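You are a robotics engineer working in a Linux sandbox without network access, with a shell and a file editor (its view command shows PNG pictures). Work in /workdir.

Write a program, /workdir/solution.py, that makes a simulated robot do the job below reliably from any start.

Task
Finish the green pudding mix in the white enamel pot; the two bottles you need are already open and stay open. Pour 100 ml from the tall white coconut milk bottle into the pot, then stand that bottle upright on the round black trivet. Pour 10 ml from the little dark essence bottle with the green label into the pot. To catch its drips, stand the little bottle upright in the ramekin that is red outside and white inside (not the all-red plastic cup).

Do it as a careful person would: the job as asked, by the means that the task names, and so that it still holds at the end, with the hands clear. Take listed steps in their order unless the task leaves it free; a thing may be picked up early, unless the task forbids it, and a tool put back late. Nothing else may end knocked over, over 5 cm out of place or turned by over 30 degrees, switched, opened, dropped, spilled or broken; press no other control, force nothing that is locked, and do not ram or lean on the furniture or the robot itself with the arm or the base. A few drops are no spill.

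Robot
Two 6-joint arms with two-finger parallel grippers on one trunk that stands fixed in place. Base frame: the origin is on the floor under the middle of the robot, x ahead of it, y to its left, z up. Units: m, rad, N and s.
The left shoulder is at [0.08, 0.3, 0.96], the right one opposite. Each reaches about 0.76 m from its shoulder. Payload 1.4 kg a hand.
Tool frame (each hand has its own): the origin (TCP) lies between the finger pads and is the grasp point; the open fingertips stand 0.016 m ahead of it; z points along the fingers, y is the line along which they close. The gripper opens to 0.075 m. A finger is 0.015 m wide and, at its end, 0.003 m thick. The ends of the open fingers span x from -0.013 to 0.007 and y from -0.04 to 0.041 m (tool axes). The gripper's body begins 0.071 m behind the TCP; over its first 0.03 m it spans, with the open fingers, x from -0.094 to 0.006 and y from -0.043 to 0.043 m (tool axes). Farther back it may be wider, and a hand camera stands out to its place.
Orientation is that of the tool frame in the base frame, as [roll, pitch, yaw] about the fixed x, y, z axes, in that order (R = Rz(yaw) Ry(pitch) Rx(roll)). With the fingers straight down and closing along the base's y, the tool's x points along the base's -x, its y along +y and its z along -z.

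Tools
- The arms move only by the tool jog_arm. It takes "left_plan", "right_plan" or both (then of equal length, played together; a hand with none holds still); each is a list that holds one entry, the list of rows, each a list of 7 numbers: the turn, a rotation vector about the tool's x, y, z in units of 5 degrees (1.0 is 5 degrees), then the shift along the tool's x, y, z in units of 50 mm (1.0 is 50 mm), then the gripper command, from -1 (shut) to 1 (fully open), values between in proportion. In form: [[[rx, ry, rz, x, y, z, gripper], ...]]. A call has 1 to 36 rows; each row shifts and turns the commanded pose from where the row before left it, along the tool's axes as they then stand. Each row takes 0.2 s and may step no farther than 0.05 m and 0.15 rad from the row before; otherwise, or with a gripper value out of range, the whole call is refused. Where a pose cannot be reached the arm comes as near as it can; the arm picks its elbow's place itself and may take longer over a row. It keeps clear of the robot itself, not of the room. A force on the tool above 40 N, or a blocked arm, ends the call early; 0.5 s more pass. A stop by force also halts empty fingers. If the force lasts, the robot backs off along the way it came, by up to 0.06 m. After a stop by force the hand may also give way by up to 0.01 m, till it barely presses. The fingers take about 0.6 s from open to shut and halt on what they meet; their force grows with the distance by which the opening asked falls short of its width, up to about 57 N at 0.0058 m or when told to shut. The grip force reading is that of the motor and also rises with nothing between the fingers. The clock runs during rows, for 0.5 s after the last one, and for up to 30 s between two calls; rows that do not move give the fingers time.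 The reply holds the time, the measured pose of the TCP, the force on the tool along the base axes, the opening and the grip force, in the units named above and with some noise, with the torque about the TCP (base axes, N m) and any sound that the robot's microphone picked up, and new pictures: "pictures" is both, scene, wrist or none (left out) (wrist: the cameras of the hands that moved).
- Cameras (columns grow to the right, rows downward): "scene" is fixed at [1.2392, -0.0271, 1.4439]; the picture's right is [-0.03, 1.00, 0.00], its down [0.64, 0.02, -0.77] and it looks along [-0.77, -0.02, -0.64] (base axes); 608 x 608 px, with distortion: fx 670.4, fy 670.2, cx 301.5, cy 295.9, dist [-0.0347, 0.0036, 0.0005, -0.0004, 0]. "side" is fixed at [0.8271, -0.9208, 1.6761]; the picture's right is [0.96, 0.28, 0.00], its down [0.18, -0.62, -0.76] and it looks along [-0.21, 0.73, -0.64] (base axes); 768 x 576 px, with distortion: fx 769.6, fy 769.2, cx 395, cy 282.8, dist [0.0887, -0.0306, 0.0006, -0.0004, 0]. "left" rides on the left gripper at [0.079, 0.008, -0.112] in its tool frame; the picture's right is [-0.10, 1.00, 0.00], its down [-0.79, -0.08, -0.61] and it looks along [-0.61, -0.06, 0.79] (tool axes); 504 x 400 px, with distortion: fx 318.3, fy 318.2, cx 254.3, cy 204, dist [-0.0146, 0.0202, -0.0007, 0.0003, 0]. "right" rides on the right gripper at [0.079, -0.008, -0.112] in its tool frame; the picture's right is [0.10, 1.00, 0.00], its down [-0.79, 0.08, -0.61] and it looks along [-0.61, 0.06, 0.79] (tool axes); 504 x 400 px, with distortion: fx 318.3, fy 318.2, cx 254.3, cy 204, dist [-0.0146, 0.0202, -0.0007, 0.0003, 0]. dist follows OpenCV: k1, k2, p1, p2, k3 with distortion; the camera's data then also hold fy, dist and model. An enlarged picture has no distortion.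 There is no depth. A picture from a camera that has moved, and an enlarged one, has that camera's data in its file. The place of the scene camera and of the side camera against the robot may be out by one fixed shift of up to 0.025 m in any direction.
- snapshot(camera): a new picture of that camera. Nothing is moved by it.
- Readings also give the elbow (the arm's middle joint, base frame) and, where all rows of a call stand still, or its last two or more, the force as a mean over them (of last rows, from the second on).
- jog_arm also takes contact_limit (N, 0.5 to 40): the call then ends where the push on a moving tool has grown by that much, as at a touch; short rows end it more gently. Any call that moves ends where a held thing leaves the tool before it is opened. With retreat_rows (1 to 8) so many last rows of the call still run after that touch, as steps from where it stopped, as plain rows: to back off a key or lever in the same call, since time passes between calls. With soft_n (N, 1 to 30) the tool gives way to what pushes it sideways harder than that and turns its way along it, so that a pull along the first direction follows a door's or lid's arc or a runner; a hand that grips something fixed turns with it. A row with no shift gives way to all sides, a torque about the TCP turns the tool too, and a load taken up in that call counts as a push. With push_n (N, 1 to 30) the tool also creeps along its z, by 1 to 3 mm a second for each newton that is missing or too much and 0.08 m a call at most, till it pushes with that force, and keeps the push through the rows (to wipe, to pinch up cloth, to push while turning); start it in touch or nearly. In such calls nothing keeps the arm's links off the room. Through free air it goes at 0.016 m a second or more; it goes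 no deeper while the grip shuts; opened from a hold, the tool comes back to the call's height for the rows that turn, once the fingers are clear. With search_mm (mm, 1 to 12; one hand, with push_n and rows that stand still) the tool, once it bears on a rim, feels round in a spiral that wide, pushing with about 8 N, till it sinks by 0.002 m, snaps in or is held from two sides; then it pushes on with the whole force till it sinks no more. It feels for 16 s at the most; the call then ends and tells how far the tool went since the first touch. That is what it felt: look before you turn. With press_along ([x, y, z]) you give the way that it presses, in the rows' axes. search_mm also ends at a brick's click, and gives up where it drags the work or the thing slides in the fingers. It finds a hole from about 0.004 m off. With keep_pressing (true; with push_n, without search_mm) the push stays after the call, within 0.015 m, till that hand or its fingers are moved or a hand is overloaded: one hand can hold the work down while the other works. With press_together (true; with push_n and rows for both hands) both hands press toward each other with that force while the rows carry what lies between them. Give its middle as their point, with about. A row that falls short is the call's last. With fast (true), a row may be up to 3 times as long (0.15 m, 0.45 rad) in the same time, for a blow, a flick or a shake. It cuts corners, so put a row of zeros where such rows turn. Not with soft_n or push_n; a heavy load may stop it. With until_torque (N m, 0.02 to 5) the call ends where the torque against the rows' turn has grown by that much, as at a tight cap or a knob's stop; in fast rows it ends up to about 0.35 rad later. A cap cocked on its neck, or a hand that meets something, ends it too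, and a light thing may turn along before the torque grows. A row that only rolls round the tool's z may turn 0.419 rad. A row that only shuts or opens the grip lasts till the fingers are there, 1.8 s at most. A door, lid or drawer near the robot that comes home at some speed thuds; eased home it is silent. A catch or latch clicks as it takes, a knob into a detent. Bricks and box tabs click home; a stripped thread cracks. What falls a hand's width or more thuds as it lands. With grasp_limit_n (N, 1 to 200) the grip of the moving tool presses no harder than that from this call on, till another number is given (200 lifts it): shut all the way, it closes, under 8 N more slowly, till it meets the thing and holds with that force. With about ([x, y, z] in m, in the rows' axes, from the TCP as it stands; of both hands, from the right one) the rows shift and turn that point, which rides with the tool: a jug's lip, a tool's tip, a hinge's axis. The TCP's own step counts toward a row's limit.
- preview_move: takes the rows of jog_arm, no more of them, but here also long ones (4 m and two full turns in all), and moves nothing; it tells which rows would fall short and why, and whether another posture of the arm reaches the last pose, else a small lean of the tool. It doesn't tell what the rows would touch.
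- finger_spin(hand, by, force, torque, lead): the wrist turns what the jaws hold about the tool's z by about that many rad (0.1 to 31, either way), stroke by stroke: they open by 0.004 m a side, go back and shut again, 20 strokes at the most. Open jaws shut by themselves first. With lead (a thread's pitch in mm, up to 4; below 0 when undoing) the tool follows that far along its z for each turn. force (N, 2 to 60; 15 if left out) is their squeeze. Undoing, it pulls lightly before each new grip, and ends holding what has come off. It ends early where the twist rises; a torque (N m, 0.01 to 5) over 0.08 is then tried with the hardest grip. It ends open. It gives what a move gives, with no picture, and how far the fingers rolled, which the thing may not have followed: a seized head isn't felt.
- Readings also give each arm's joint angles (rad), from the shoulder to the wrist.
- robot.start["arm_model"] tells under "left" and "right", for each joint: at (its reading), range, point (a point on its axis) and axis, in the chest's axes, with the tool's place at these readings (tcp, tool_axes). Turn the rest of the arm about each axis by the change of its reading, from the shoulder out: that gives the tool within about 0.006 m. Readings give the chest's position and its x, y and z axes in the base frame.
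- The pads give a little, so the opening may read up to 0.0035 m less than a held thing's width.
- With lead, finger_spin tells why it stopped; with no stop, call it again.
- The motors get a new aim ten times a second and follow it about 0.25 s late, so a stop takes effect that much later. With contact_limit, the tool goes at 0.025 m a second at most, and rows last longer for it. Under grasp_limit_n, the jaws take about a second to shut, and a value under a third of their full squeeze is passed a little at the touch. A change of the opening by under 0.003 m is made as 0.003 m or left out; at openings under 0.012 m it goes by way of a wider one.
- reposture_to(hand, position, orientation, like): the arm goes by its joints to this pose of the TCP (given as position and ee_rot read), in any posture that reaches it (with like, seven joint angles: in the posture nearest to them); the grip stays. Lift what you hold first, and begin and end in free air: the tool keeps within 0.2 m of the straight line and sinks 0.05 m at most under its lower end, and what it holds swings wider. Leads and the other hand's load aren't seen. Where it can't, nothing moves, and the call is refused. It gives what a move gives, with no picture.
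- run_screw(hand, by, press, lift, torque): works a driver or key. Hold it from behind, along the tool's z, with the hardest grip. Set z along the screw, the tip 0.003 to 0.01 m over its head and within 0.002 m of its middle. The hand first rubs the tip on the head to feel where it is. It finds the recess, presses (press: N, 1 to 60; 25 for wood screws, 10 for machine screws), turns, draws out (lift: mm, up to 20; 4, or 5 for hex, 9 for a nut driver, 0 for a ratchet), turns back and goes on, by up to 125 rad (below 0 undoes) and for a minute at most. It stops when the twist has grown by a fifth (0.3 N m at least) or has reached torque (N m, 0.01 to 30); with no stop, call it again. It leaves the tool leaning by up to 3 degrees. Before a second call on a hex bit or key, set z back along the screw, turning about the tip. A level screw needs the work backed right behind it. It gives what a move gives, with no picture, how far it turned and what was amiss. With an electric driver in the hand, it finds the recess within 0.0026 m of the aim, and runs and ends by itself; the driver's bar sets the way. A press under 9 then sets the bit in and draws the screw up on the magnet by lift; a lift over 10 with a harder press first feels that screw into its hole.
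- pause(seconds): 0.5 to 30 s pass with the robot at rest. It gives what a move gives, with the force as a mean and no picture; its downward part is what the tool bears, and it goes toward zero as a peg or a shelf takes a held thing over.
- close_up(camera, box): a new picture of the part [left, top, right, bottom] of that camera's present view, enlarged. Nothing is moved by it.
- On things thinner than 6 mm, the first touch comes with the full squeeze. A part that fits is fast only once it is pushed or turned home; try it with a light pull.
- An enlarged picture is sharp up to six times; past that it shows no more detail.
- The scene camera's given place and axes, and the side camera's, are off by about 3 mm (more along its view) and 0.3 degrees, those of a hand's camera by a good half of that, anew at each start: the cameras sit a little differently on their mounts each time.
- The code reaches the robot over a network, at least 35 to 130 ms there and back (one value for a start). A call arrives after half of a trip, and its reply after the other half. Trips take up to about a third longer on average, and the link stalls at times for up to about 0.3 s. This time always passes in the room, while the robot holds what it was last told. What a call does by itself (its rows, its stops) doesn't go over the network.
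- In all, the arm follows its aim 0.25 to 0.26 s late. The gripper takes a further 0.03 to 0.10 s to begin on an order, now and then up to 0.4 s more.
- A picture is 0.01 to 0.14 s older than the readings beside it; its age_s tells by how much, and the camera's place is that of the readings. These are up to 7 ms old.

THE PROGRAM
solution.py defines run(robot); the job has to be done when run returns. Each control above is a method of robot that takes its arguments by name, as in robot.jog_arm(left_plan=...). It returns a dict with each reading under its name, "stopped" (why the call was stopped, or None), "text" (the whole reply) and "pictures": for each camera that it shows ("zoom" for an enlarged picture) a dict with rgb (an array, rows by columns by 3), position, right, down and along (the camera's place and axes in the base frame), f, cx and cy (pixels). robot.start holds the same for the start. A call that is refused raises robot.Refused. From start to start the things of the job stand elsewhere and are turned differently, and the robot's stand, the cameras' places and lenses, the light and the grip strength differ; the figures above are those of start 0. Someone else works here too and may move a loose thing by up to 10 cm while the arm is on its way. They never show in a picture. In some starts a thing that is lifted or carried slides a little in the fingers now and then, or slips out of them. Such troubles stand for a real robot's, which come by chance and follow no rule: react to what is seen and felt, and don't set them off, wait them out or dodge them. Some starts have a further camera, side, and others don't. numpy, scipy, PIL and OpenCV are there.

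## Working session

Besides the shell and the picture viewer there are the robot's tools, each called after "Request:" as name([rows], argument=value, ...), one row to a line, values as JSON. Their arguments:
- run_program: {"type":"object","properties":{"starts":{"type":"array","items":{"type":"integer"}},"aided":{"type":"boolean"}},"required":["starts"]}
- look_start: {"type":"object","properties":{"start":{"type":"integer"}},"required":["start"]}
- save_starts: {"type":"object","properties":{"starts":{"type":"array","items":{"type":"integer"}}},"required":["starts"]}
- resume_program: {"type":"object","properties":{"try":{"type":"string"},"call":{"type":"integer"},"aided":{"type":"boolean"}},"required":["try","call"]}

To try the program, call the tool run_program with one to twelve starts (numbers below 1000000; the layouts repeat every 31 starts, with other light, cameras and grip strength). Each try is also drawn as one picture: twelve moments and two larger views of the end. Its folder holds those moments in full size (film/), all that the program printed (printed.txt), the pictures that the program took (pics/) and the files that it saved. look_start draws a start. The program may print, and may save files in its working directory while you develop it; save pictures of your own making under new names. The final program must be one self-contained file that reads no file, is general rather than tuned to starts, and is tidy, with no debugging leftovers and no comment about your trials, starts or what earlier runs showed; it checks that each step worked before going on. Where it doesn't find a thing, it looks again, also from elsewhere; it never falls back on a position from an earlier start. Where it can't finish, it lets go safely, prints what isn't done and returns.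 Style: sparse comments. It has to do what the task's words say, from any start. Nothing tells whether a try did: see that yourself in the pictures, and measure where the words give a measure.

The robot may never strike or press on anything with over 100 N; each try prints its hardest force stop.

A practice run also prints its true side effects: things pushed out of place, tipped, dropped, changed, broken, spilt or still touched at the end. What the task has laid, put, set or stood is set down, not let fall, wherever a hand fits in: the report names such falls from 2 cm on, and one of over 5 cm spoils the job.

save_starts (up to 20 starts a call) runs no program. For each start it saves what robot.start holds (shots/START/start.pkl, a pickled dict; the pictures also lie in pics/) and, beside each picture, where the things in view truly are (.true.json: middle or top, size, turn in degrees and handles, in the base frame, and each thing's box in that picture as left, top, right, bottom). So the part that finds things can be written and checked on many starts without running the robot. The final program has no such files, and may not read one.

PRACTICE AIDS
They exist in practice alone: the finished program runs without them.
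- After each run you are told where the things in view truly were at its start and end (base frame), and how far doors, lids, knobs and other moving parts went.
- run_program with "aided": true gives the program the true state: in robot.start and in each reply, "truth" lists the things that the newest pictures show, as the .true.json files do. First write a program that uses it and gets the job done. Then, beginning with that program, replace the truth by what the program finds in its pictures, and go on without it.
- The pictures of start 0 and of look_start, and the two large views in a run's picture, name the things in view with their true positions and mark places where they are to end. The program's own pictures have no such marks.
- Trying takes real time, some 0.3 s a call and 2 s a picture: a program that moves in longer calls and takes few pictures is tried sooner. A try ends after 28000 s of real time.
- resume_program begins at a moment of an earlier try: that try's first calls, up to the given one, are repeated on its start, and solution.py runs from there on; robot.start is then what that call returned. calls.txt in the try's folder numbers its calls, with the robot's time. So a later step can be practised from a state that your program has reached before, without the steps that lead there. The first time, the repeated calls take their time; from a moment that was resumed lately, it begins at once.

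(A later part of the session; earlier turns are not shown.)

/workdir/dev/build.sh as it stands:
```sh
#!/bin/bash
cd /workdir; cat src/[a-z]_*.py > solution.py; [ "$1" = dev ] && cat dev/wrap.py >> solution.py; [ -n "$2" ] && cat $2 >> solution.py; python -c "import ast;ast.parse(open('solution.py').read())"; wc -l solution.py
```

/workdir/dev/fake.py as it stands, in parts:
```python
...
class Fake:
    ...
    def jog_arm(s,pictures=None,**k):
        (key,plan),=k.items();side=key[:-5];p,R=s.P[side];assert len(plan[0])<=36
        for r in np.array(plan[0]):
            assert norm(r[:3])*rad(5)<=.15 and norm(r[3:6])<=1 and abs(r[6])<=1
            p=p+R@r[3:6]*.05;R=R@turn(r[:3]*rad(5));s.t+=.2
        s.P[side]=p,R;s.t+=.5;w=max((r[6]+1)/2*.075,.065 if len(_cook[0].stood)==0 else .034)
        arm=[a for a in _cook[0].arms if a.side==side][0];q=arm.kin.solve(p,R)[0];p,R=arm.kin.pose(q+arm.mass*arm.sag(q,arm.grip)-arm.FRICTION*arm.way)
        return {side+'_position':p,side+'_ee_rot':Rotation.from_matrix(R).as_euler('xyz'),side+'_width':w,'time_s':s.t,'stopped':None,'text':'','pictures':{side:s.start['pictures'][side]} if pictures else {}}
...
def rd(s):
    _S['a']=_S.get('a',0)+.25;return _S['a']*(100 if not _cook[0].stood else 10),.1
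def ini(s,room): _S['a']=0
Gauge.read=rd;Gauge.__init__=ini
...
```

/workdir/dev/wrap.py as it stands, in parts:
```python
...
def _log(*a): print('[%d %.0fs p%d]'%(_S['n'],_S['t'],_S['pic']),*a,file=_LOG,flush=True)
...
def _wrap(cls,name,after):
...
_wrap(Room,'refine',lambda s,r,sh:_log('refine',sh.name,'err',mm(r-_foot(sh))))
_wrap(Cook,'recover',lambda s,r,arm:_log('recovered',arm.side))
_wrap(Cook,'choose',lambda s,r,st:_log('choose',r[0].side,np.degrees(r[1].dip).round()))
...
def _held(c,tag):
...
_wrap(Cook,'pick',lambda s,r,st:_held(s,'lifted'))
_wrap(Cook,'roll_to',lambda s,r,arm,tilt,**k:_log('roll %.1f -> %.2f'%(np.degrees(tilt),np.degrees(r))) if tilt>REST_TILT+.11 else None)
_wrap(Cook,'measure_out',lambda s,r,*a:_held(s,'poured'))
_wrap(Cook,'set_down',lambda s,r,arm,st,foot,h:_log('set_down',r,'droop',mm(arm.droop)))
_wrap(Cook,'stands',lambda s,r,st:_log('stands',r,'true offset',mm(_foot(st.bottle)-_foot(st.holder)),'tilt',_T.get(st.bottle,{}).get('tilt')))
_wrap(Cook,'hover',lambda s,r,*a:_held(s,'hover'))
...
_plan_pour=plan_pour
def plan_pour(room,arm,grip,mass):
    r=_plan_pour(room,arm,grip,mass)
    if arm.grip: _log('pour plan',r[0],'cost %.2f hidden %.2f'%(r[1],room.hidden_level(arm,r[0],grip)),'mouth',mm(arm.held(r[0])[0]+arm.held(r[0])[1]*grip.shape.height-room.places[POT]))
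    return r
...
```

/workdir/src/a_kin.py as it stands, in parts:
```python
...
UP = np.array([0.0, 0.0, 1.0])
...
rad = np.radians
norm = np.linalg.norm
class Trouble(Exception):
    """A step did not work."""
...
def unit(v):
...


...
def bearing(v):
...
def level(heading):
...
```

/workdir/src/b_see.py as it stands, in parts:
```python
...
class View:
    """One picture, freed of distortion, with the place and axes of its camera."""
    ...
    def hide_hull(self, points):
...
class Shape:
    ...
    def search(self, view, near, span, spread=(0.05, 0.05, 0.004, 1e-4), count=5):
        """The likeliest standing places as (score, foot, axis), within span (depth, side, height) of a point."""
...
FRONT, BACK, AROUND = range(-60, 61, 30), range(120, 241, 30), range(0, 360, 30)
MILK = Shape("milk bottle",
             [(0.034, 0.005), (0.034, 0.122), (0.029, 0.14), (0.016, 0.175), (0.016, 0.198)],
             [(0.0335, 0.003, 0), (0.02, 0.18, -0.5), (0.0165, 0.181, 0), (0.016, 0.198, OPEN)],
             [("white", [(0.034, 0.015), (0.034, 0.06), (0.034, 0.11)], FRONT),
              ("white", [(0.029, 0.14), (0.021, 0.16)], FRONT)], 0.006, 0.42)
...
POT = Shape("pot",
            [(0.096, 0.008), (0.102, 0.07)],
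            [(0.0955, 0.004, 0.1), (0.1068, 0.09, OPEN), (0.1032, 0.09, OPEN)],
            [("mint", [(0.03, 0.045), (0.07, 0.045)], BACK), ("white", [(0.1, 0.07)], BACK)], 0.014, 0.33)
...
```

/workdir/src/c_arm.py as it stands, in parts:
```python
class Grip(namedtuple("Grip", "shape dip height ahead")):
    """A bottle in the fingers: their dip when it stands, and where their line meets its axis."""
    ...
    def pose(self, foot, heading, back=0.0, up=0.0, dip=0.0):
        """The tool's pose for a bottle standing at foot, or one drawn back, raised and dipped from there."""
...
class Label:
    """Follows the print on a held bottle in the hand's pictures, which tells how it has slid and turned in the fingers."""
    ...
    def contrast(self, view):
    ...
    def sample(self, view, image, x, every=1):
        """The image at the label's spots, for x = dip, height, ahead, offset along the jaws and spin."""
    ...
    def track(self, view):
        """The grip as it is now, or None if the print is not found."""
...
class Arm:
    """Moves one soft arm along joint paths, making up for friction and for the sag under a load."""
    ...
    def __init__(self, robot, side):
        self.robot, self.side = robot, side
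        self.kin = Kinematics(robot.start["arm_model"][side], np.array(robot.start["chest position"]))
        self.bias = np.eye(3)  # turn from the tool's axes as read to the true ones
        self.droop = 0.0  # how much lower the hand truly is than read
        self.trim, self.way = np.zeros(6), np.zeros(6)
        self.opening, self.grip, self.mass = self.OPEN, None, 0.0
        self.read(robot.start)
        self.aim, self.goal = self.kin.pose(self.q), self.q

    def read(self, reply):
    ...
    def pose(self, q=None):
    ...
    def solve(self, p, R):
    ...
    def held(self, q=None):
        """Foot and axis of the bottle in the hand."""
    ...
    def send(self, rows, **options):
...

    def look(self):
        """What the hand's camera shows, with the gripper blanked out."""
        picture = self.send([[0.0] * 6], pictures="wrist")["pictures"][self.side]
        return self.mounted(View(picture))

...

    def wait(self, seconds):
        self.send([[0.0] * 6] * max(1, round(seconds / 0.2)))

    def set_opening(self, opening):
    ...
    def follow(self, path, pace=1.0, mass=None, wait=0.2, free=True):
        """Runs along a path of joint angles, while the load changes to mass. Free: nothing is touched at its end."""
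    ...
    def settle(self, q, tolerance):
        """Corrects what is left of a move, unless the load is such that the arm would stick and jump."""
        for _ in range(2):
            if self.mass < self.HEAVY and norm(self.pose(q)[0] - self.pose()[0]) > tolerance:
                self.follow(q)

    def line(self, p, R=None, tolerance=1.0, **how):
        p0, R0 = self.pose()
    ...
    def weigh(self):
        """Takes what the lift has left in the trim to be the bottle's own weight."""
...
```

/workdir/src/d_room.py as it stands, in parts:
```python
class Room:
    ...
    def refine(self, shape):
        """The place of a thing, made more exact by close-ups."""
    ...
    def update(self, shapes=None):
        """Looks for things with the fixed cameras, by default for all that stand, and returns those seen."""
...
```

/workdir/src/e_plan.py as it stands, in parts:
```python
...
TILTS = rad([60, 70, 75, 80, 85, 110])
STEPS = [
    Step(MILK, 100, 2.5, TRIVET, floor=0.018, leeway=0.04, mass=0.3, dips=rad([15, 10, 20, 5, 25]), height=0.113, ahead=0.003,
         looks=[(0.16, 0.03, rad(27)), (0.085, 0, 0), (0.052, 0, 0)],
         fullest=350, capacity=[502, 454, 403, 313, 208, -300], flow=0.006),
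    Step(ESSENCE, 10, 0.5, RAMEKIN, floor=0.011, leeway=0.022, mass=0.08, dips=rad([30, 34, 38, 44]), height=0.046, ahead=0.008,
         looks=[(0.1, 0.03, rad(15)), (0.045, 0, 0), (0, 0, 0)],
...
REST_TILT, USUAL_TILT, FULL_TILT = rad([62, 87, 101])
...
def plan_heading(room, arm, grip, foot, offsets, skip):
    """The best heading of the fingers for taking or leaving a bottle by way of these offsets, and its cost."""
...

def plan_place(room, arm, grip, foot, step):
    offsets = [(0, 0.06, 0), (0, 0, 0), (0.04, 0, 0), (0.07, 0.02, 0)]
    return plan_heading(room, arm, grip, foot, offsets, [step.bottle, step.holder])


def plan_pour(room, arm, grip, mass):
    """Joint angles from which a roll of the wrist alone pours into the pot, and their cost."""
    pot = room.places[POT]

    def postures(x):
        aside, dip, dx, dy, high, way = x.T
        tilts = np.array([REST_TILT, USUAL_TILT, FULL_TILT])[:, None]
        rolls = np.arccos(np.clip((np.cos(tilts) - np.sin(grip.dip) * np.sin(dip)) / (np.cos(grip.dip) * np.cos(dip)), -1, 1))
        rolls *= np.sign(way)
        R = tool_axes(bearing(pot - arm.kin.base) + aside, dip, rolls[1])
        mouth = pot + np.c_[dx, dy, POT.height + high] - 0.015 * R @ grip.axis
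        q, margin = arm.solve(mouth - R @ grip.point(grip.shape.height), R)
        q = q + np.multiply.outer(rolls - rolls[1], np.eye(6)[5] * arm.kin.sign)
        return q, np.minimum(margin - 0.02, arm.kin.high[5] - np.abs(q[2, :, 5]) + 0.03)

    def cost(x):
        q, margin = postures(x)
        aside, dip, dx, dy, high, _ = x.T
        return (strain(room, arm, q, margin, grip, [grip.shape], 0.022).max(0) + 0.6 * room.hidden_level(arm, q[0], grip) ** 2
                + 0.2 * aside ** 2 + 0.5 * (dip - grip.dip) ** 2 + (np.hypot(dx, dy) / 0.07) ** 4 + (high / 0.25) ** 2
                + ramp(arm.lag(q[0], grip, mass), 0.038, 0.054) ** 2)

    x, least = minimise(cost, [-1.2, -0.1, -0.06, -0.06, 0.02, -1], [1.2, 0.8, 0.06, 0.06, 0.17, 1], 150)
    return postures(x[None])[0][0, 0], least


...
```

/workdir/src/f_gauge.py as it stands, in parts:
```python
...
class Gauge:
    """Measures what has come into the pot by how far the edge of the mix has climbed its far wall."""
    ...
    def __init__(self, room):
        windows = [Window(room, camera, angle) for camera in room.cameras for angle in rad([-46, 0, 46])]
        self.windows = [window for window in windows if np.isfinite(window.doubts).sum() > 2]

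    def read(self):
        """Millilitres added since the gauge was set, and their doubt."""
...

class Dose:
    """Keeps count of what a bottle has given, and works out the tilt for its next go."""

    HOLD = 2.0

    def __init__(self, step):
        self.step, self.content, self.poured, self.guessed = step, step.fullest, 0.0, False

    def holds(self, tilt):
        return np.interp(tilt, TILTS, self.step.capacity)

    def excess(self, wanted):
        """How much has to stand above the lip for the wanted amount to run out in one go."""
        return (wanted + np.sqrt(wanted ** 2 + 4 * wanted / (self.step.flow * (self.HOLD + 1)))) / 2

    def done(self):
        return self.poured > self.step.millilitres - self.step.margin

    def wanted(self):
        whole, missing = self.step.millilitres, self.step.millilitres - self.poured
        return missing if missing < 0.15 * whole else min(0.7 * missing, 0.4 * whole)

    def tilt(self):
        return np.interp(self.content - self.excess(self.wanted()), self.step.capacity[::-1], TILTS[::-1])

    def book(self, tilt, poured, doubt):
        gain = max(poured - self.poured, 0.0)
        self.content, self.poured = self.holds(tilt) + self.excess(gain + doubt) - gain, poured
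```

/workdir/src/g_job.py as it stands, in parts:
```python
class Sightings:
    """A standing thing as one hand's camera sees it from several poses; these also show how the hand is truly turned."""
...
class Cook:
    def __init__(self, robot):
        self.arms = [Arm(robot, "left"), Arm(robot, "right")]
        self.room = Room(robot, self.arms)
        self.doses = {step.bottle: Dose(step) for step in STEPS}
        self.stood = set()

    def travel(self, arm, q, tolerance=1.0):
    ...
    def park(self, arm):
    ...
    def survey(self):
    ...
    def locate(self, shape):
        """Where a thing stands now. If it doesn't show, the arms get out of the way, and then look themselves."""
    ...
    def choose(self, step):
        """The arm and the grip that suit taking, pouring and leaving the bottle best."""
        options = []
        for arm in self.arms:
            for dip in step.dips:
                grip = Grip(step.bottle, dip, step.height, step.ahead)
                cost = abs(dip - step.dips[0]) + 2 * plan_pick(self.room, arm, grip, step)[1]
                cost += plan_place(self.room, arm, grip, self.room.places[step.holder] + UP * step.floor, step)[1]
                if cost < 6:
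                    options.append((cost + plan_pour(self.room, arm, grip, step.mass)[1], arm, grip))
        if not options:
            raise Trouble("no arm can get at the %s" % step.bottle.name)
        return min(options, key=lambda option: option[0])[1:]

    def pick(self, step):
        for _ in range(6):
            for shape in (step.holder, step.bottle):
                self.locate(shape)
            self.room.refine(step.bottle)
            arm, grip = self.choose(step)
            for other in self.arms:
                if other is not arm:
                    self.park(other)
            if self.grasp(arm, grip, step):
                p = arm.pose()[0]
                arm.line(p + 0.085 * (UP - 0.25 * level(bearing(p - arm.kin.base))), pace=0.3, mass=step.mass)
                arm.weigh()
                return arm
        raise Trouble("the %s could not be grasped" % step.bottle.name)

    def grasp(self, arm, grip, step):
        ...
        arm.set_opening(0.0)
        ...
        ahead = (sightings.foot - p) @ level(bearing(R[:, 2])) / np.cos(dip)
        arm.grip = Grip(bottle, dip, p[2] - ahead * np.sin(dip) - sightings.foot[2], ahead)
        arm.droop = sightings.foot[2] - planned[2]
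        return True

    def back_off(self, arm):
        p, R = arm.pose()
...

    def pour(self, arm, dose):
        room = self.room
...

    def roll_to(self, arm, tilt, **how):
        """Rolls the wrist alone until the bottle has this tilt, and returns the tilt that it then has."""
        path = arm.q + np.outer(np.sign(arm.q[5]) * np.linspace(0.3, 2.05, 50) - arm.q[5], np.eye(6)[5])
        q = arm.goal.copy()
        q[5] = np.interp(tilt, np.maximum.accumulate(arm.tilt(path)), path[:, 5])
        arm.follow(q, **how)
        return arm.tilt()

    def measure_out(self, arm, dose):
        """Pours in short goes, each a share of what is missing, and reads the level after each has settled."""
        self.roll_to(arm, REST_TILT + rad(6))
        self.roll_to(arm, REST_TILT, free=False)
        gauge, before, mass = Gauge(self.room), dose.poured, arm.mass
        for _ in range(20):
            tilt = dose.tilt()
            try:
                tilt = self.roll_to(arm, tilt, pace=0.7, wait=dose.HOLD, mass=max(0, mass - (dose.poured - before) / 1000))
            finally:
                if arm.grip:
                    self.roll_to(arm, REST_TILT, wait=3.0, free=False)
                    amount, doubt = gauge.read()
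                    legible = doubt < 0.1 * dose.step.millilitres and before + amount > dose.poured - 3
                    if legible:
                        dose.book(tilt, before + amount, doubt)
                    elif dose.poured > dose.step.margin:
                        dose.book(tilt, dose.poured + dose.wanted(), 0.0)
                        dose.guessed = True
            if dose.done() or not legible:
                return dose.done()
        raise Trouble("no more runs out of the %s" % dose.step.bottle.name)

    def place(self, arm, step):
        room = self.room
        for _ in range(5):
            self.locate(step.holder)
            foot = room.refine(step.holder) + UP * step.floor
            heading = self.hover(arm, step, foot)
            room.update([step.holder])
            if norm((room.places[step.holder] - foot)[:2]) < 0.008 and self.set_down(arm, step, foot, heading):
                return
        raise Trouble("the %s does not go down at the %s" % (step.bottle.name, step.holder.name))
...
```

```bash
cd /workdir && sed -n 170,204p runs/018_start0/log.txt | grep -v "cand\|find" | sed 's/  */ /g' | cut -c1-230
```

```text
[148 149s p108] look essence bottle True score 0.59 tool [ 41.3 5.5 161.1] err [-2. 13.2 9.3] bias [ 0.3 1. -0.3]
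[148 149s p108] align essence bottle [-2. 13.2 9.3]
[149 151s p108] follow r {'pace': 0.7} lag 8.7 p [0.346 0.135 0.842] err [-2.1 -1.6 -0.2] dq [ 3.9 -5.9 14.6 -11.4 7. -0.3] trim [-4.5 11.3 -7.5 1.1 -3.7 0.9] q3 2.08
[150 152s p109] look essence bottle True score 0.52 tool [38.5 -1.2 74.4] err [-2.7 9.9 11. ] bias [ 0.5 0.9 -0.2]
[151 154s p109] follow r {'pace': 0.7} lag 6.9 p [0.37 0.166 0.822] err [1.7 0. 0.8] dq [-2.3 0.2 -5.6 5.8 1.2 0.8] trim [-2.2 11.1 -1.8 -4.8 -4.8 0.2] q3 1.88
[152 154s p110] look essence bottle True score 0.55 tool [41.6 2.6 30.5] err [-3.9 10.2 10.5] bias [ 0.2 1. -0.4]
[153 156s p110] follow r {'pace': 0.7} lag 9.2 p [0.368 0.166 0.82 ] err [ 0.5 -0.2 -1. ] dq [-1.8 2.9 -2.3 1.3 -3.5 -2.8] trim [-0.4 8.2 0.4 -6.1 -1.3 2.9] q3 1.89
[154 157s p111] look essence bottle True score 0.51 tool [39.2 2.7 30.3] err [-5.9 11. 10.2] bias [-0.1 1.1 -0.6]
[155 158s p111] follow r {'pace': 0.7} lag 1.5 p [0.365 0.166 0.818] err [-0.5 -1.4 -2.6] dq [-1.2 2.7 2.7 1.1 -1. 2.5] trim [ 0.8 8.2 -2.3 -7.2 -0.3 0.4] q3 1.90
[156 159s p111] follow r {} lag 2.6 p [0.366 0.168 0.821] err [0.8 0.8 0.7] dq [ -0.6 2. 1.4 -11.9 -0. 1.4] trim [ 1.4 8.2 -2.3 4.7 -0.3 0.4] q3 1.90
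[157 160s p112] look essence bottle True score 0.51 tool [40.8 0.7 29.4] err [-6.6 11.1 11. ] bias [-0.4 1.1 -0.8]
[157 160s p112] align essence bottle [-6.6 11.1 11. ]
[158 161s p112] follow r {'pace': 0.4} lag 1.9 p [0.364 0.167 0.818] err [-0.8 -0.6 -2.8] dq [ 0.2 4.5 -1.1 4.2 -0.7 2.6] trim [ 1.2 3.7 -2.3 0.5 0.4 -2.2] q3 1.90
[159 163s p112] opening 0.0 0.0333
[159 163s p112] grasp True (np.float64(31.0), array([39.7, 10.8]))
[160 163s p113] held grasp essence bottle centre err(tool) [ 3.4 -12.8 -3.8] tilt 0 0.1 w 0.0333
[163 165s p115] opening 0.075 0.0749
[164 167s p115] follow r {'pace': 0.5} lag 3.3 p [0.361 0.165 0.824] err [-1.3 0.2 -0.2] dq [ 2.2 -1. 1.3 1.3 0.2 -0.2] trim [ 1.2 4.7 -3.6 -0.8 0.4 -2.2] q3 1.67
[165 169s p115] opening 0.0 0.0333
[168 170s p117] opening 0.075 0.0746
[169 172s p117] follow r {'pace': 0.5} lag 6.0 p [0.366 0.171 0.821] err [0.1 1.1 2.8] dq [ 0.8 -3.9 -2.4 1.6 -0.7 -2.4] trim [ 1.2 8.6 -1.2 -2.4 1.1 -2.2] q3 1.33
[170 174s p117] opening 0.0 0.0333
[173 176s p119] opening 0.075 0.0749
[174 179s p119] follow r {'pace': 0.5} lag 5.0 p [0.361 0.163 0.807] err [-1.5 -2.7 -9.6] dq [ 1.4 16.5 -0.4 5.1 5.4 -2. ] trim [ 1.2 8.6 -0.8 -7.5 1.1 -2.2] q3 1.90
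[175 180s p119] follow r {} lag 5.7 p [0.361 0.163 0.807] err [-1.8 -2.4 -9.3] dq [ 2.9 16.1 0.8 2.3 7.9 -1.8] trim [ 1.2 8.6 -1.7 -9.8 1.1 -2.2] q3 1.90
[176 181s p119] follow r {} lag 7.4 p [0.361 0.163 0.807] err [-1.8 -2.1 -8.8] dq [ 2.9 15.5 1.2 0.5 6.9 -1.9] trim [ 1.2 8.6 -1.7 -10.3 1.1 -2.2] q3 1.90
[177 183s p119] opening 0.0 0.0333
[180 186s p121] follow r {'pace': 0.3, 'mass': 0.08} lag 11.2 p [0.35 0.147 0.888] err [ 0.4 1. -4.9] dq [ 1.7 14.2 -0.7 -11.5 3.1 -4.2] trim [-0.5 -5.6 -1.7 1.2 -2. -2.2] q3 1.94
[180 186s p121] weigh 0.081 [-0.5 -5.6 -1.6 1.4 -2. -2.2]
[181 186s p122] held lifted essence bottle centre err(tool) [ 20.4 -10.4 7.4] tilt 5 0.6 w 0.0333
```

```bash
cd /workdir && python - <<'E'
import re,glob
for f in sorted(glob.glob('runs/01[48]_start*/log.txt')):
    L=open(f).read().split('\n');o=[];acc=[]
    for l in L:
        m=re.search(r'window (\w+) (\d+) (\S+) (\S+)',l)
        if m: acc.append((m[1][:2],int(m[2])))
        elif 'GAUGE set' in l: o.append(' '.join('%s%d'%a for a in acc));acc=[]
        elif 'GAUGE' in l: acc=[];last=l.split('+-')[1]
    d=[float(l.split('+-')[1]) for l in L if 'GAUGE' in l and '+-' in l]
    print(f[5:-8],o,'max doubt',max(d))
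E
```

```text
014_start1 ['sc12 sc12 sc12 si12 si8 si0', 'sc12 sc12 sc12 si12 si4 si0'] max doubt 0.18
014_start10 ['sc11 sc11 sc12 si12 si7 si0', 'sc12 sc12 sc12 si12 si12 si12'] max doubt 0.2
014_start12 ['sc11 sc12 sc12 si12 si12 si12', 'sc11 sc12 sc12 si12 si12 si12', 'sc12 sc12 sc12 si12 si12 si12', 'sc12 sc9 sc7 si12 si12 si12'] max doubt 0.29
014_start14 ['sc0 sc0 sc9 si12 si11 si12', 'sc0 sc0 sc9 si12 si11 si12', 'sc0 sc0 sc10 si12 si11 si12', 'sc0 sc0 sc8 si12 si12 si12'] max doubt 0.21
014_start22 ['sc12 sc12 sc12 si12 si12 si0', 'sc7 sc6 sc12 si12 si12 si12'] max doubt 0.2
014_start23 ['sc11 sc12 sc12 si12 si11 si12', 'sc12 sc12 sc12 si12 si12 si12'] max doubt 0.21
014_start4 ['sc12 sc12 sc12 si12 si12 si12', 'sc12 sc12 sc12 si4 si8 si12'] max doubt 0.22
014_start7 ['sc0 sc9 sc12 si12 si12 si12', 'sc0 sc11 sc12 si12 si8 si12'] max doubt 0.23
018_start0 ['sc12 sc12 sc12 si12 si11 si12', 'sc12 sc12 sc12 si12 si11 si0'] max doubt 0.18
018_start1 ['sc12 sc12 sc12 si12 si5 si0', 'sc12 sc12 sc12 si12 si1 si0'] max doubt 0.24
018_start10 ['sc11 sc11 sc12 si12 si7 si0', 'sc12 sc12 sc12 si12 si12 si12'] max doubt 0.2
018_start12 ['sc11 sc12 sc12 si12 si12 si12', 'sc12 sc12 sc12 si12 si12 si12'] max doubt 0.19
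018_start13 ['sc12 sc12 sc12 si9 si12 si11', 'sc12 sc12 sc11 si0 si3 si11'] max doubt 0.18
018_start14 ['sc0 sc0 sc9 si12 si11 si12', 'sc0 sc0 sc8 si12 si12 si12'] max doubt 0.22
018_start15 ['sc12 sc11 sc0 si11 si12 si0', 'sc12 sc12 sc12 si12 si12 si12'] max doubt 0.3
018_start23 ['sc11 sc12 sc12 si12 si11 si12', 'sc12 sc12 sc12 si12 si12 si12'] max doubt 0.19
```

View /workdir/start0/pics/000_scene.png

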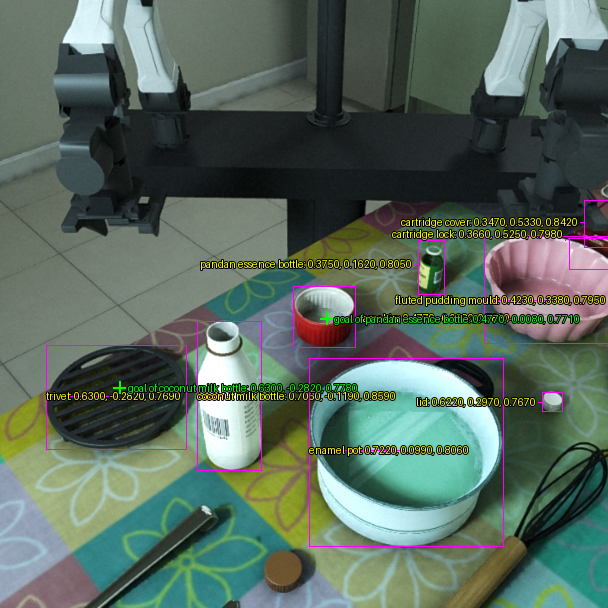

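```bash
cd /workdir && for n in $(seq 0 39); do ls shots/$n/pics | grep -q side || echo -n "$n "; done; echo "<- no side"; ls runs | sed 's/.*_start//' | sort -n | uniq | tr '\n' ' '
```

```text
<- no side
0 1 2 3 4 5 7 9 10 11 12 13 14 15 18 20 22 23 26 
```

```bash
cd /workdir && cp -r src /tmp/src_018 && python - <<'E'
def sub(path, old, new):
    s=open(path).read(); assert s.count(old)==1,(path,old,s.count(old)); open(path,'w').write(s.replace(old,new))
A='src/c_arm.py'
sub(A,'''        self.opening, self.grip, self.mass = self.OPEN, None, 0.0
''','''        self.opening, self.grip, self.label, self.mass = self.OPEN, None, None, 0.0
''')
s=open(A).read()
i=s.index('    def look(self):');j=s.index('    def wait(self, seconds):')
s=s[:i]+'''    def look(self, in_tool_frame=False):
        """What the hand's camera shows, with the gripper blanked out."""
        view = View(self.send([[0.0] * 6], pictures="wrist")["pictures"][self.side])
        p, R = self.kin.pose(self.q)
        view.eye, view.axes = (view.eye - p) @ R, view.axes @ R
        pad = self.width / 2 - 0.001
        finger = np.array([(0.008, pad, 0.018), (-0.014, pad, 0.018), (0.008, pad + 0.006, 0.018), (-0.094, pad, -0.05),
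                           (0.008, pad, -0.07), (0.008, pad + 0.028, -0.06)])
        body = np.array([(x, y, z) for x in (-0.094, 0.008) for y in (-0.06, 0.06) for z in (-0.1, -0.064)])
        for part in (finger, finger * [1, -1, 1], body):
            view.hide_hull(part)
        if not in_tool_frame:
            p, R = self.pose()
            view.eye, view.axes = p + R @ view.eye, view.axes @ R.T
        return view

    def check_grip(self):
        self.grip = self.label.track(self.look(in_tool_frame=True)) or self.grip

    def loose(self):
        """Whether the bottle has slid so far that it wants a new grip."""
        return (np.abs(np.subtract(self.grip[1:], self.label.first[1:])) > [rad(10), 0.01, 0.008]).any()

'''+s[j:]
open(A,'w').write(s)
sub(A,'''> tolerance:
                self.follow(q)
''','''> tolerance:
                self.goal = self.q
                self.follow(q)
''')

P='src/e_plan.py'
sub(P,'''def plan_place(room, arm, grip, foot, step):
    offsets = [(0, 0.06, 0), (0, 0, 0), (0.04, 0, 0), (0.07, 0.02, 0)]
    return plan_heading(room, arm, grip, foot, offsets, [step.bottle, step.holder])
''','''def plan_place(room, arm, grip, foot, holder=None):
    offsets = [(0, 0.06, 0), (0, 0, 0), (0.04, 0, 0), (0.07, 0.02, 0)]
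    return plan_heading(room, arm, grip, foot, offsets, [grip.shape, holder])
''')
sub(P,'''def plan_pour(room, arm, grip, mass):
    """Joint angles from which a roll of the wrist alone pours into the pot, and their cost."""''','''def plan_pour(room, arm, grip, mass, heed=0.6):
    """Joint angles from which a roll of the wrist alone pours into the pot, and their cost; heed is that of a hidden level."""''')
sub(P,'0.6 * room.hidden_level','heed * room.hidden_level')

G='src/f_gauge.py'
sub(G,'''        self.windows = [window for window in windows if np.isfinite(window.doubts).sum() > 2]
''','''        self.windows = [window for window in windows if np.isfinite(window.doubts).sum() > 2]
        self.sectors = sum(np.isfinite(window.doubts).sum() for window in self.windows)
''')
s=open(G).read()
i=s.index('class Dose:')
s=s[:i]+'''class Dose:
    """Keeps count of what a bottle has given, and works out the tilt for its next go."""

    HOLD = 2.0

    def __init__(self, step):
        self.step, self.poured, self.content = step, 0.0, step.fullest
        self.gauge, self.before = None, 0.0
        self.running = self.guessed = False

    def begin(self, gauge):
        """Counts on with a new gauge. The tilt reads differently in each posture, so what it told of the content is void."""
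        self.gauge, self.before = gauge if gauge.sectors > 5 else None, self.poured
        self.content = self.step.fullest - self.poured

    def holds(self, tilt):
        return np.interp(tilt, TILTS, self.step.capacity)

    def excess(self, wanted):
        """How much has to stand above the lip for the wanted amount to run out in one go."""
        return (wanted + np.sqrt(wanted ** 2 + 4 * wanted / (self.step.flow * (self.HOLD + 1)))) / 2

    def done(self):
        return self.poured > self.step.millilitres - self.step.margin

    def wanted(self):
        whole, missing = self.step.millilitres, self.step.millilitres - self.poured
        return missing if missing < 0.15 * whole else min(0.7 * missing, 0.4 * whole)

    def tilt(self):
        return np.interp(self.content - self.excess(self.wanted()), self.step.capacity[::-1], TILTS[::-1])

    def book(self, tilt):
        """Reads the gauge after a go at this tilt. If it can't be read, a go that follows a flow counts as planned."""
        self.running = False
        for _ in range(3):
            amount, doubt = self.gauge.read()
            gain = self.before + amount - self.poured
            if doubt < 0.1 * self.step.millilitres and gain > -3:
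                self.content = self.holds(tilt) + self.excess(max(gain, 0) + doubt) - max(gain, 0)
                self.poured += gain
                return
        self.gauge, self.guessed = None, True
        if self.poured > self.step.margin:
            self.poured += self.wanted()
'''
open(G,'w').write(s)

J='src/g_job.py'
sub(J,'''        self.stood = set()
''','''        self.standing = {step.bottle: False for step in STEPS}
''')
sub(J,'''self.room.places[step.holder] + UP * step.floor, step)[1]''','''self.room.places[step.holder] + UP * step.floor, step.holder)[1]''')
sub(J,'''                arm.weigh()
''','''                arm.check_grip()
                arm.weigh()
''')
sub(J,'''        arm.droop = sightings.foot[2] - planned[2]
''','''        arm.droop = sightings.foot[2] - planned[2]
        arm.label = Label(arm.look(in_tool_frame=True), arm.grip)
''')
s=open(J).read()
i=s.index('    def pour(self, arm, dose):');j=s.index('    def roll_to(')
s=s[:i]+'''    def pour(self, arm, dose, heed):
        """Brings the bottle over the pot and pours for as long as all is in order."""
        room, pot = self.room, self.locate(POT)
        rest, cost = plan_pour(room, arm, arm.grip, arm.mass, heed)
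        if cost > 2.4 + heed:
            raise Trouble("the pot is out of reach")
        self.travel(arm, rest, 0.012)
        if not room.update([POT]) or norm(room.places[POT] - pot) > 0.01:
            return
        self.roll_to(arm, REST_TILT + rad(6))
        self.roll_to(arm, REST_TILT, free=False)
        arm.check_grip()
        dose.begin(Gauge(room))
        mass = arm.mass
        for _ in range(30):
            if dose.done() or not dose.gauge or arm.loose():
                return
            dose.running = True
            self.roll_to(arm, dose.tilt(), pace=0.7, wait=dose.HOLD, mass=max(0, mass - (dose.poured - dose.before) / 1000))
            self.end_go(arm, dose)
        raise Trouble("no more runs out of the %s" % dose.step.bottle.name)

    def end_go(self, arm, dose):
        """Rolls the bottle back, lets the mix settle and books what has run out."""
        tipped, tilt = arm.q, arm.tilt()
        self.roll_to(arm, REST_TILT, wait=2.4, free=False)
        arm.check_grip()
        dose.book(min(tilt, arm.tilt(tipped)))

'''+s[j:]
i=s.index('    def roll_to(')
s=s[:i]+'''    def roll_to(self, arm, tilt, **how):
        """Rolls the wrist alone until the bottle has this tilt."""
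        path = arm.q + np.outer(np.sign(arm.q[5]) * np.linspace(0.3, 2.05, 50) - arm.q[5], np.eye(6)[5])
        q = arm.goal.copy()
        q[5] = np.interp(tilt, np.maximum.accumulate(arm.tilt(path)), path[:, 5])
        arm.follow(q, **how)

    def place(self, arm, step):
        """Stands the bottle at its holder, unless that has moved by the time the hand is over it."""
        room = self.room
        self.locate(step.holder)
        foot = room.refine(step.holder) + UP * step.floor
        heading = self.hover(arm, foot, step.holder)
        room.update([step.holder])
        if norm((room.places[step.holder] - foot)[:2]) < 0.008 and self.set_down(arm, foot, heading, step.leeway):
            self.standing[step.bottle] = Sightings(arm, step.bottle, room.places[step.bottle] + UP * arm.droop).look(0.02, 0.015)
            self.park(arm)

    def put_back(self, arm):
        foot = self.room.places[arm.grip.shape]
        self.set_down(arm, foot, self.hover(arm, foot), 0.04)

    def hover(self, arm, foot, holder=None):
        heading, cost = plan_place(self.room, arm, arm.grip, foot, holder)
        if cost > 3:
            raise Trouble("the place for the %s is out of reach" % arm.grip.shape.name)
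        self.travel(arm, arm.solve(*arm.grip.pose(foot, heading, up=0.06 + max(arm.droop, 0)))[0], 0.004)
        return heading

    def set_down(self, arm, foot, heading, leeway):
        """Lowers the bottle till it stands and lets go; comes up again if it meets something too soon, or nothing."""
        bottle, mass, floor = arm.grip.shape, arm.mass, foot + UP * arm.droop

        def lower(up, **how):
            arm.line(*arm.grip.pose(floor, heading, up=up), free=False, **how)
            return arm.held()[0][2] - floor[2]

        arm.check_grip()
        lower(0.015, pace=0.5)
        arm.check_grip()
        for up in np.arange(-0.002, -0.04, -0.007):
            high = lower(up, pace=0.12, mass=0.0)
            if high > up + 0.006:
                break
        if not up + 0.006 < high < leeway:
            lower(0.07, pace=0.5, mass=mass)
            return False
        lower(high - 0.002, pace=0.5)
        self.room.places[bottle] = np.r_[arm.held()[0][:2], foot[2]]
        arm.grip = None
        arm.set_opening(min(arm.OPEN, 2 * bottle.radius + 0.016))
        self.back_off(arm)
        arm.opening = arm.OPEN
        return True

    def stands(self, step):
        """Whether the bottle stands at its holder; where the fixed cameras don't make it out, the hand's last look counts."""
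        room = self.room
        if step.bottle in room.update([step.holder, step.bottle]):
            off = norm((room.places[step.bottle] - room.places[step.holder])[:2])
            self.standing[step.bottle] = off < step.holder.radius - 0.8 * step.bottle.radius
        return self.standing[step.bottle]

    def recover(self, arm, dose):
        if not arm.grip:
            arm.set_opening(arm.OPEN)
            self.back_off(arm)
            return
        if dose.running:
            self.end_go(arm, dose)
        self.lift(arm, pace=0.5)

    def do(self, step):
        """Takes whichever move is due, by what is in the hands and what has been poured, till the step is done."""
        dose, upset, heed, regrips = self.doses[step.bottle], None, 0.6, 0
        for _ in range(20):
            arm = next((arm for arm in self.arms if arm.grip), None)
            try:
                if upset:
                    self.recover(upset.arm, dose)
                elif not arm:
                    if dose.done() and self.stands(step):
                        return
                    self.pick(step)
                elif dose.done():
                    self.place(arm, step)
                elif arm.loose():
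                    arm.label.first, regrips = arm.grip, regrips + 1
                    if regrips < 3 and plan_place(self.room, arm, arm.grip, self.room.places[step.bottle])[1] < 2:
                        self.put_back(arm)
                else:
                    self.pour(arm, dose, heed)
                    heed += 0.7
                upset = None
            except Upset as error:
                upset = error
        raise Trouble(upset or "the step with the %s does not come to an end" % step.bottle.name)

    def let_go(self):
        """Stands a bottle that is still in a hand back where it came from, and clears the hands away."""
        for arm in self.arms:
            if arm.grip:
                self.put_back(arm)
            self.park(arm)

    def undone(self):
        for step in STEPS:
            dose = self.doses[step.bottle]
            if abs(dose.poured - step.millilitres) > 0.1 * step.millilitres or dose.guessed or dose.running:
                yield "about %.0f ml were poured from the %s, for %d" % (dose.poured, step.bottle.name, step.millilitres)
            if not self.standing[step.bottle]:
                yield "the %s is not seen standing at the %s" % (step.bottle.name, step.holder.name)


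def run(robot):
    cook = Cook(robot)
    try:
        cook.survey()
        # The second round checks that all still holds, and mends what doesn't.
        for step in STEPS + STEPS:
            cook.do(step)
    except (Trouble, robot.Refused) as trouble:
        print("Stopped:", trouble)
        try:
            cook.let_go()
        except (Trouble, robot.Refused) as trouble:
            print("Could not clear the hands:", trouble)
    for line in cook.undone():
        print("Not done:", line)
'''
open(J,'w').write(s)
sub(J,'''                p = arm.pose()[0]
                arm.line(p + 0.085 * (UP - 0.25 * level(bearing(p - arm.kin.base))), pace=0.3, mass=step.mass)
                arm.check_grip()
                arm.weigh()
                return arm
''','''                self.lift(arm, pace=0.3, mass=step.mass)
                arm.weigh()
                return
''')
sub(J,'''    def back_off(self, arm):''','''    def lift(self, arm, **how):
        p = arm.pose()[0]
        arm.line(p + 0.085 * (UP - 0.25 * level(bearing(p - arm.kin.base))), **how)
        arm.check_grip()

    def back_off(self, arm):''')
sub(J,'''    def pick(self, step):
''','''    def pick(self, step):
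        self.standing[step.bottle] = False
''')
E
sed -n 120,135p src/g_job.py
```

```text
                self.lift(arm, pace=0.3, mass=step.mass)
                arm.weigh()
                return
        raise Trouble("the %s could not be grasped" % step.bottle.name)

    def grasp(self, arm, grip, step):
        """Closes in on the bottle, looking again at each stage, and shuts the fingers on it."""
        room, bottle = self.room, step.bottle
        planned, heading = room.places[bottle], plan_pick(room, arm, grip, step)[0]
        self.travel(arm, arm.solve(*grip.pose(planned, heading, *step.looks[0]))[0])
        in_sight = bottle in room.update()
        if norm(room.places[bottle] - planned) > 0.015:
            return False
        sightings = Sightings(arm, bottle, planned)
        if not sightings.look(0.06, 0.03):
            room.mistakes.setdefault(bottle, []).append((room.places.pop(bottle), 0.03))
```

```bash
cd /workdir && python - <<'E'
def sub(path, old, new):
    s=open(path).read(); assert s.count(old)==1,(path,old,s.count(old)); open(path,'w').write(s.replace(old,new))
J='src/g_job.py'
sub(J,'''        arm.grip = Grip(bottle, dip, p[2] - ahead * np.sin(dip) - sightings.foot[2], ahead)
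        arm.droop = sightings.foot[2] - planned[2]
        arm.label = Label(arm.look(in_tool_frame=True), arm.grip)
''','''        grip = Grip(bottle, dip, p[2] - ahead * np.sin(dip) - sightings.foot[2], ahead)
        arm.label = Label(arm.look(in_tool_frame=True), grip)
        arm.grip, arm.droop = grip, sightings.foot[2] - planned[2]
''')
sub(J,'heed += 0.7','heed = 2.0')
sub('src/f_gauge.py','''        self.gauge, self.before = gauge if gauge.sectors > 5 else None, self.poured
        self.content = self.step.fullest - self.poured
''','''        self.gauge = gauge if gauge.sectors > 5 else None
        self.before, self.content = self.poured, self.step.fullest - self.poured
''')
W='dev/wrap.py'
sub(W,"np.degrees(tilt),np.degrees(r)))","np.degrees(tilt),np.degrees(arm.tilt())))")
sub(W,"_wrap(Cook,'measure_out',lambda s,r,*a:_held(s,'poured'))\n","""_wrap(Cook,'pour',lambda s,r,*a:_held(s,'poured'))
_wrap(Cook,'put_back',lambda s,r,*a:_log('PUT BACK'))
def _track(s,r,v):
    _log('track',s.first.shape.name[:4],bool(r),((s.x-np.r_[s.first[1:],0,0])*[57.3,1e3,1e3,1e3,57.3]).round(1),'match %.2f'%(unit(s.sample(v,s.contrast(v),s.x)+1e-9)@unit(s.pattern)))
_wrap(Label,'track',_track)
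""")
sub(W,"lambda s,r,arm,st,foot,h:_log('set_down'","lambda s,r,arm,*a:_log('set_down'")
sub(W,"lambda s,r,arm:_log('recovered'","lambda s,r,arm,d:_log('recovered'")
sub(W,"_wrap(Cook,'stands',lambda s,r,st:_log('stands',r,","_wrap(Room,'update',lambda s,r,*a:_S.update(seen=r))\n_wrap(Cook,'stands',lambda s,r,st:_log('stands',r,'seen',st.bottle in _S['seen'],")
sub(W,"""def plan_pour(room,arm,grip,mass):
    r=_plan_pour(room,arm,grip,mass)""","""def plan_pour(room,arm,grip,mass,*a):
    r=_plan_pour(room,arm,grip,mass,*a)""")
sub(W,"len(_cook[0].stood)","sum(_cook[0].standing.values())")
F='dev/fake.py'
s=open(F).read()
s=s.replace("len(_cook[0].stood)==0","not _cook[0].standing[MILK]").replace("not _cook[0].stood","not _cook[0].standing[MILK]").replace("def ini(s,room): _S['a']=0","def ini(s,room): _S['a']=0;s.sectors=9\nLabel.track=lambda s,v:None\n_sd=Cook.set_down\ndef sd(s,arm,foot,*a):\n    _sd(s,arm,foot,*a);s.room.places[arm.grip.shape]=foot;arm.grip=None;arm.mass=0;arm.set_opening(.075);s.back_off(arm);return True\nCook.set_down=sd\nCook.stands=lambda s,st:s.standing[st.bottle]")
open(F,'w').write(s)
E
grep -n "mounted" -r src dev/*.py | cut -c1-100; dev/build.sh dev && time python dev/fake.py 0 3
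```

```text
dev/h.py:12:    if mask: v=arm.mounted(v);p,R=arm.pose()
dev/t.py:34:        arm.look=lambda:arm.mounted(View(c))
1380 solution.py
0 poured [100.0, 10.0] stood 2 t 183.3999999999986 pics 72
3 poured [100.0, 10.0] stood 2 t 183.79999999999853 pics 144
real	0m31.517s
user	0m30.575s
sys	0m2.165s
```

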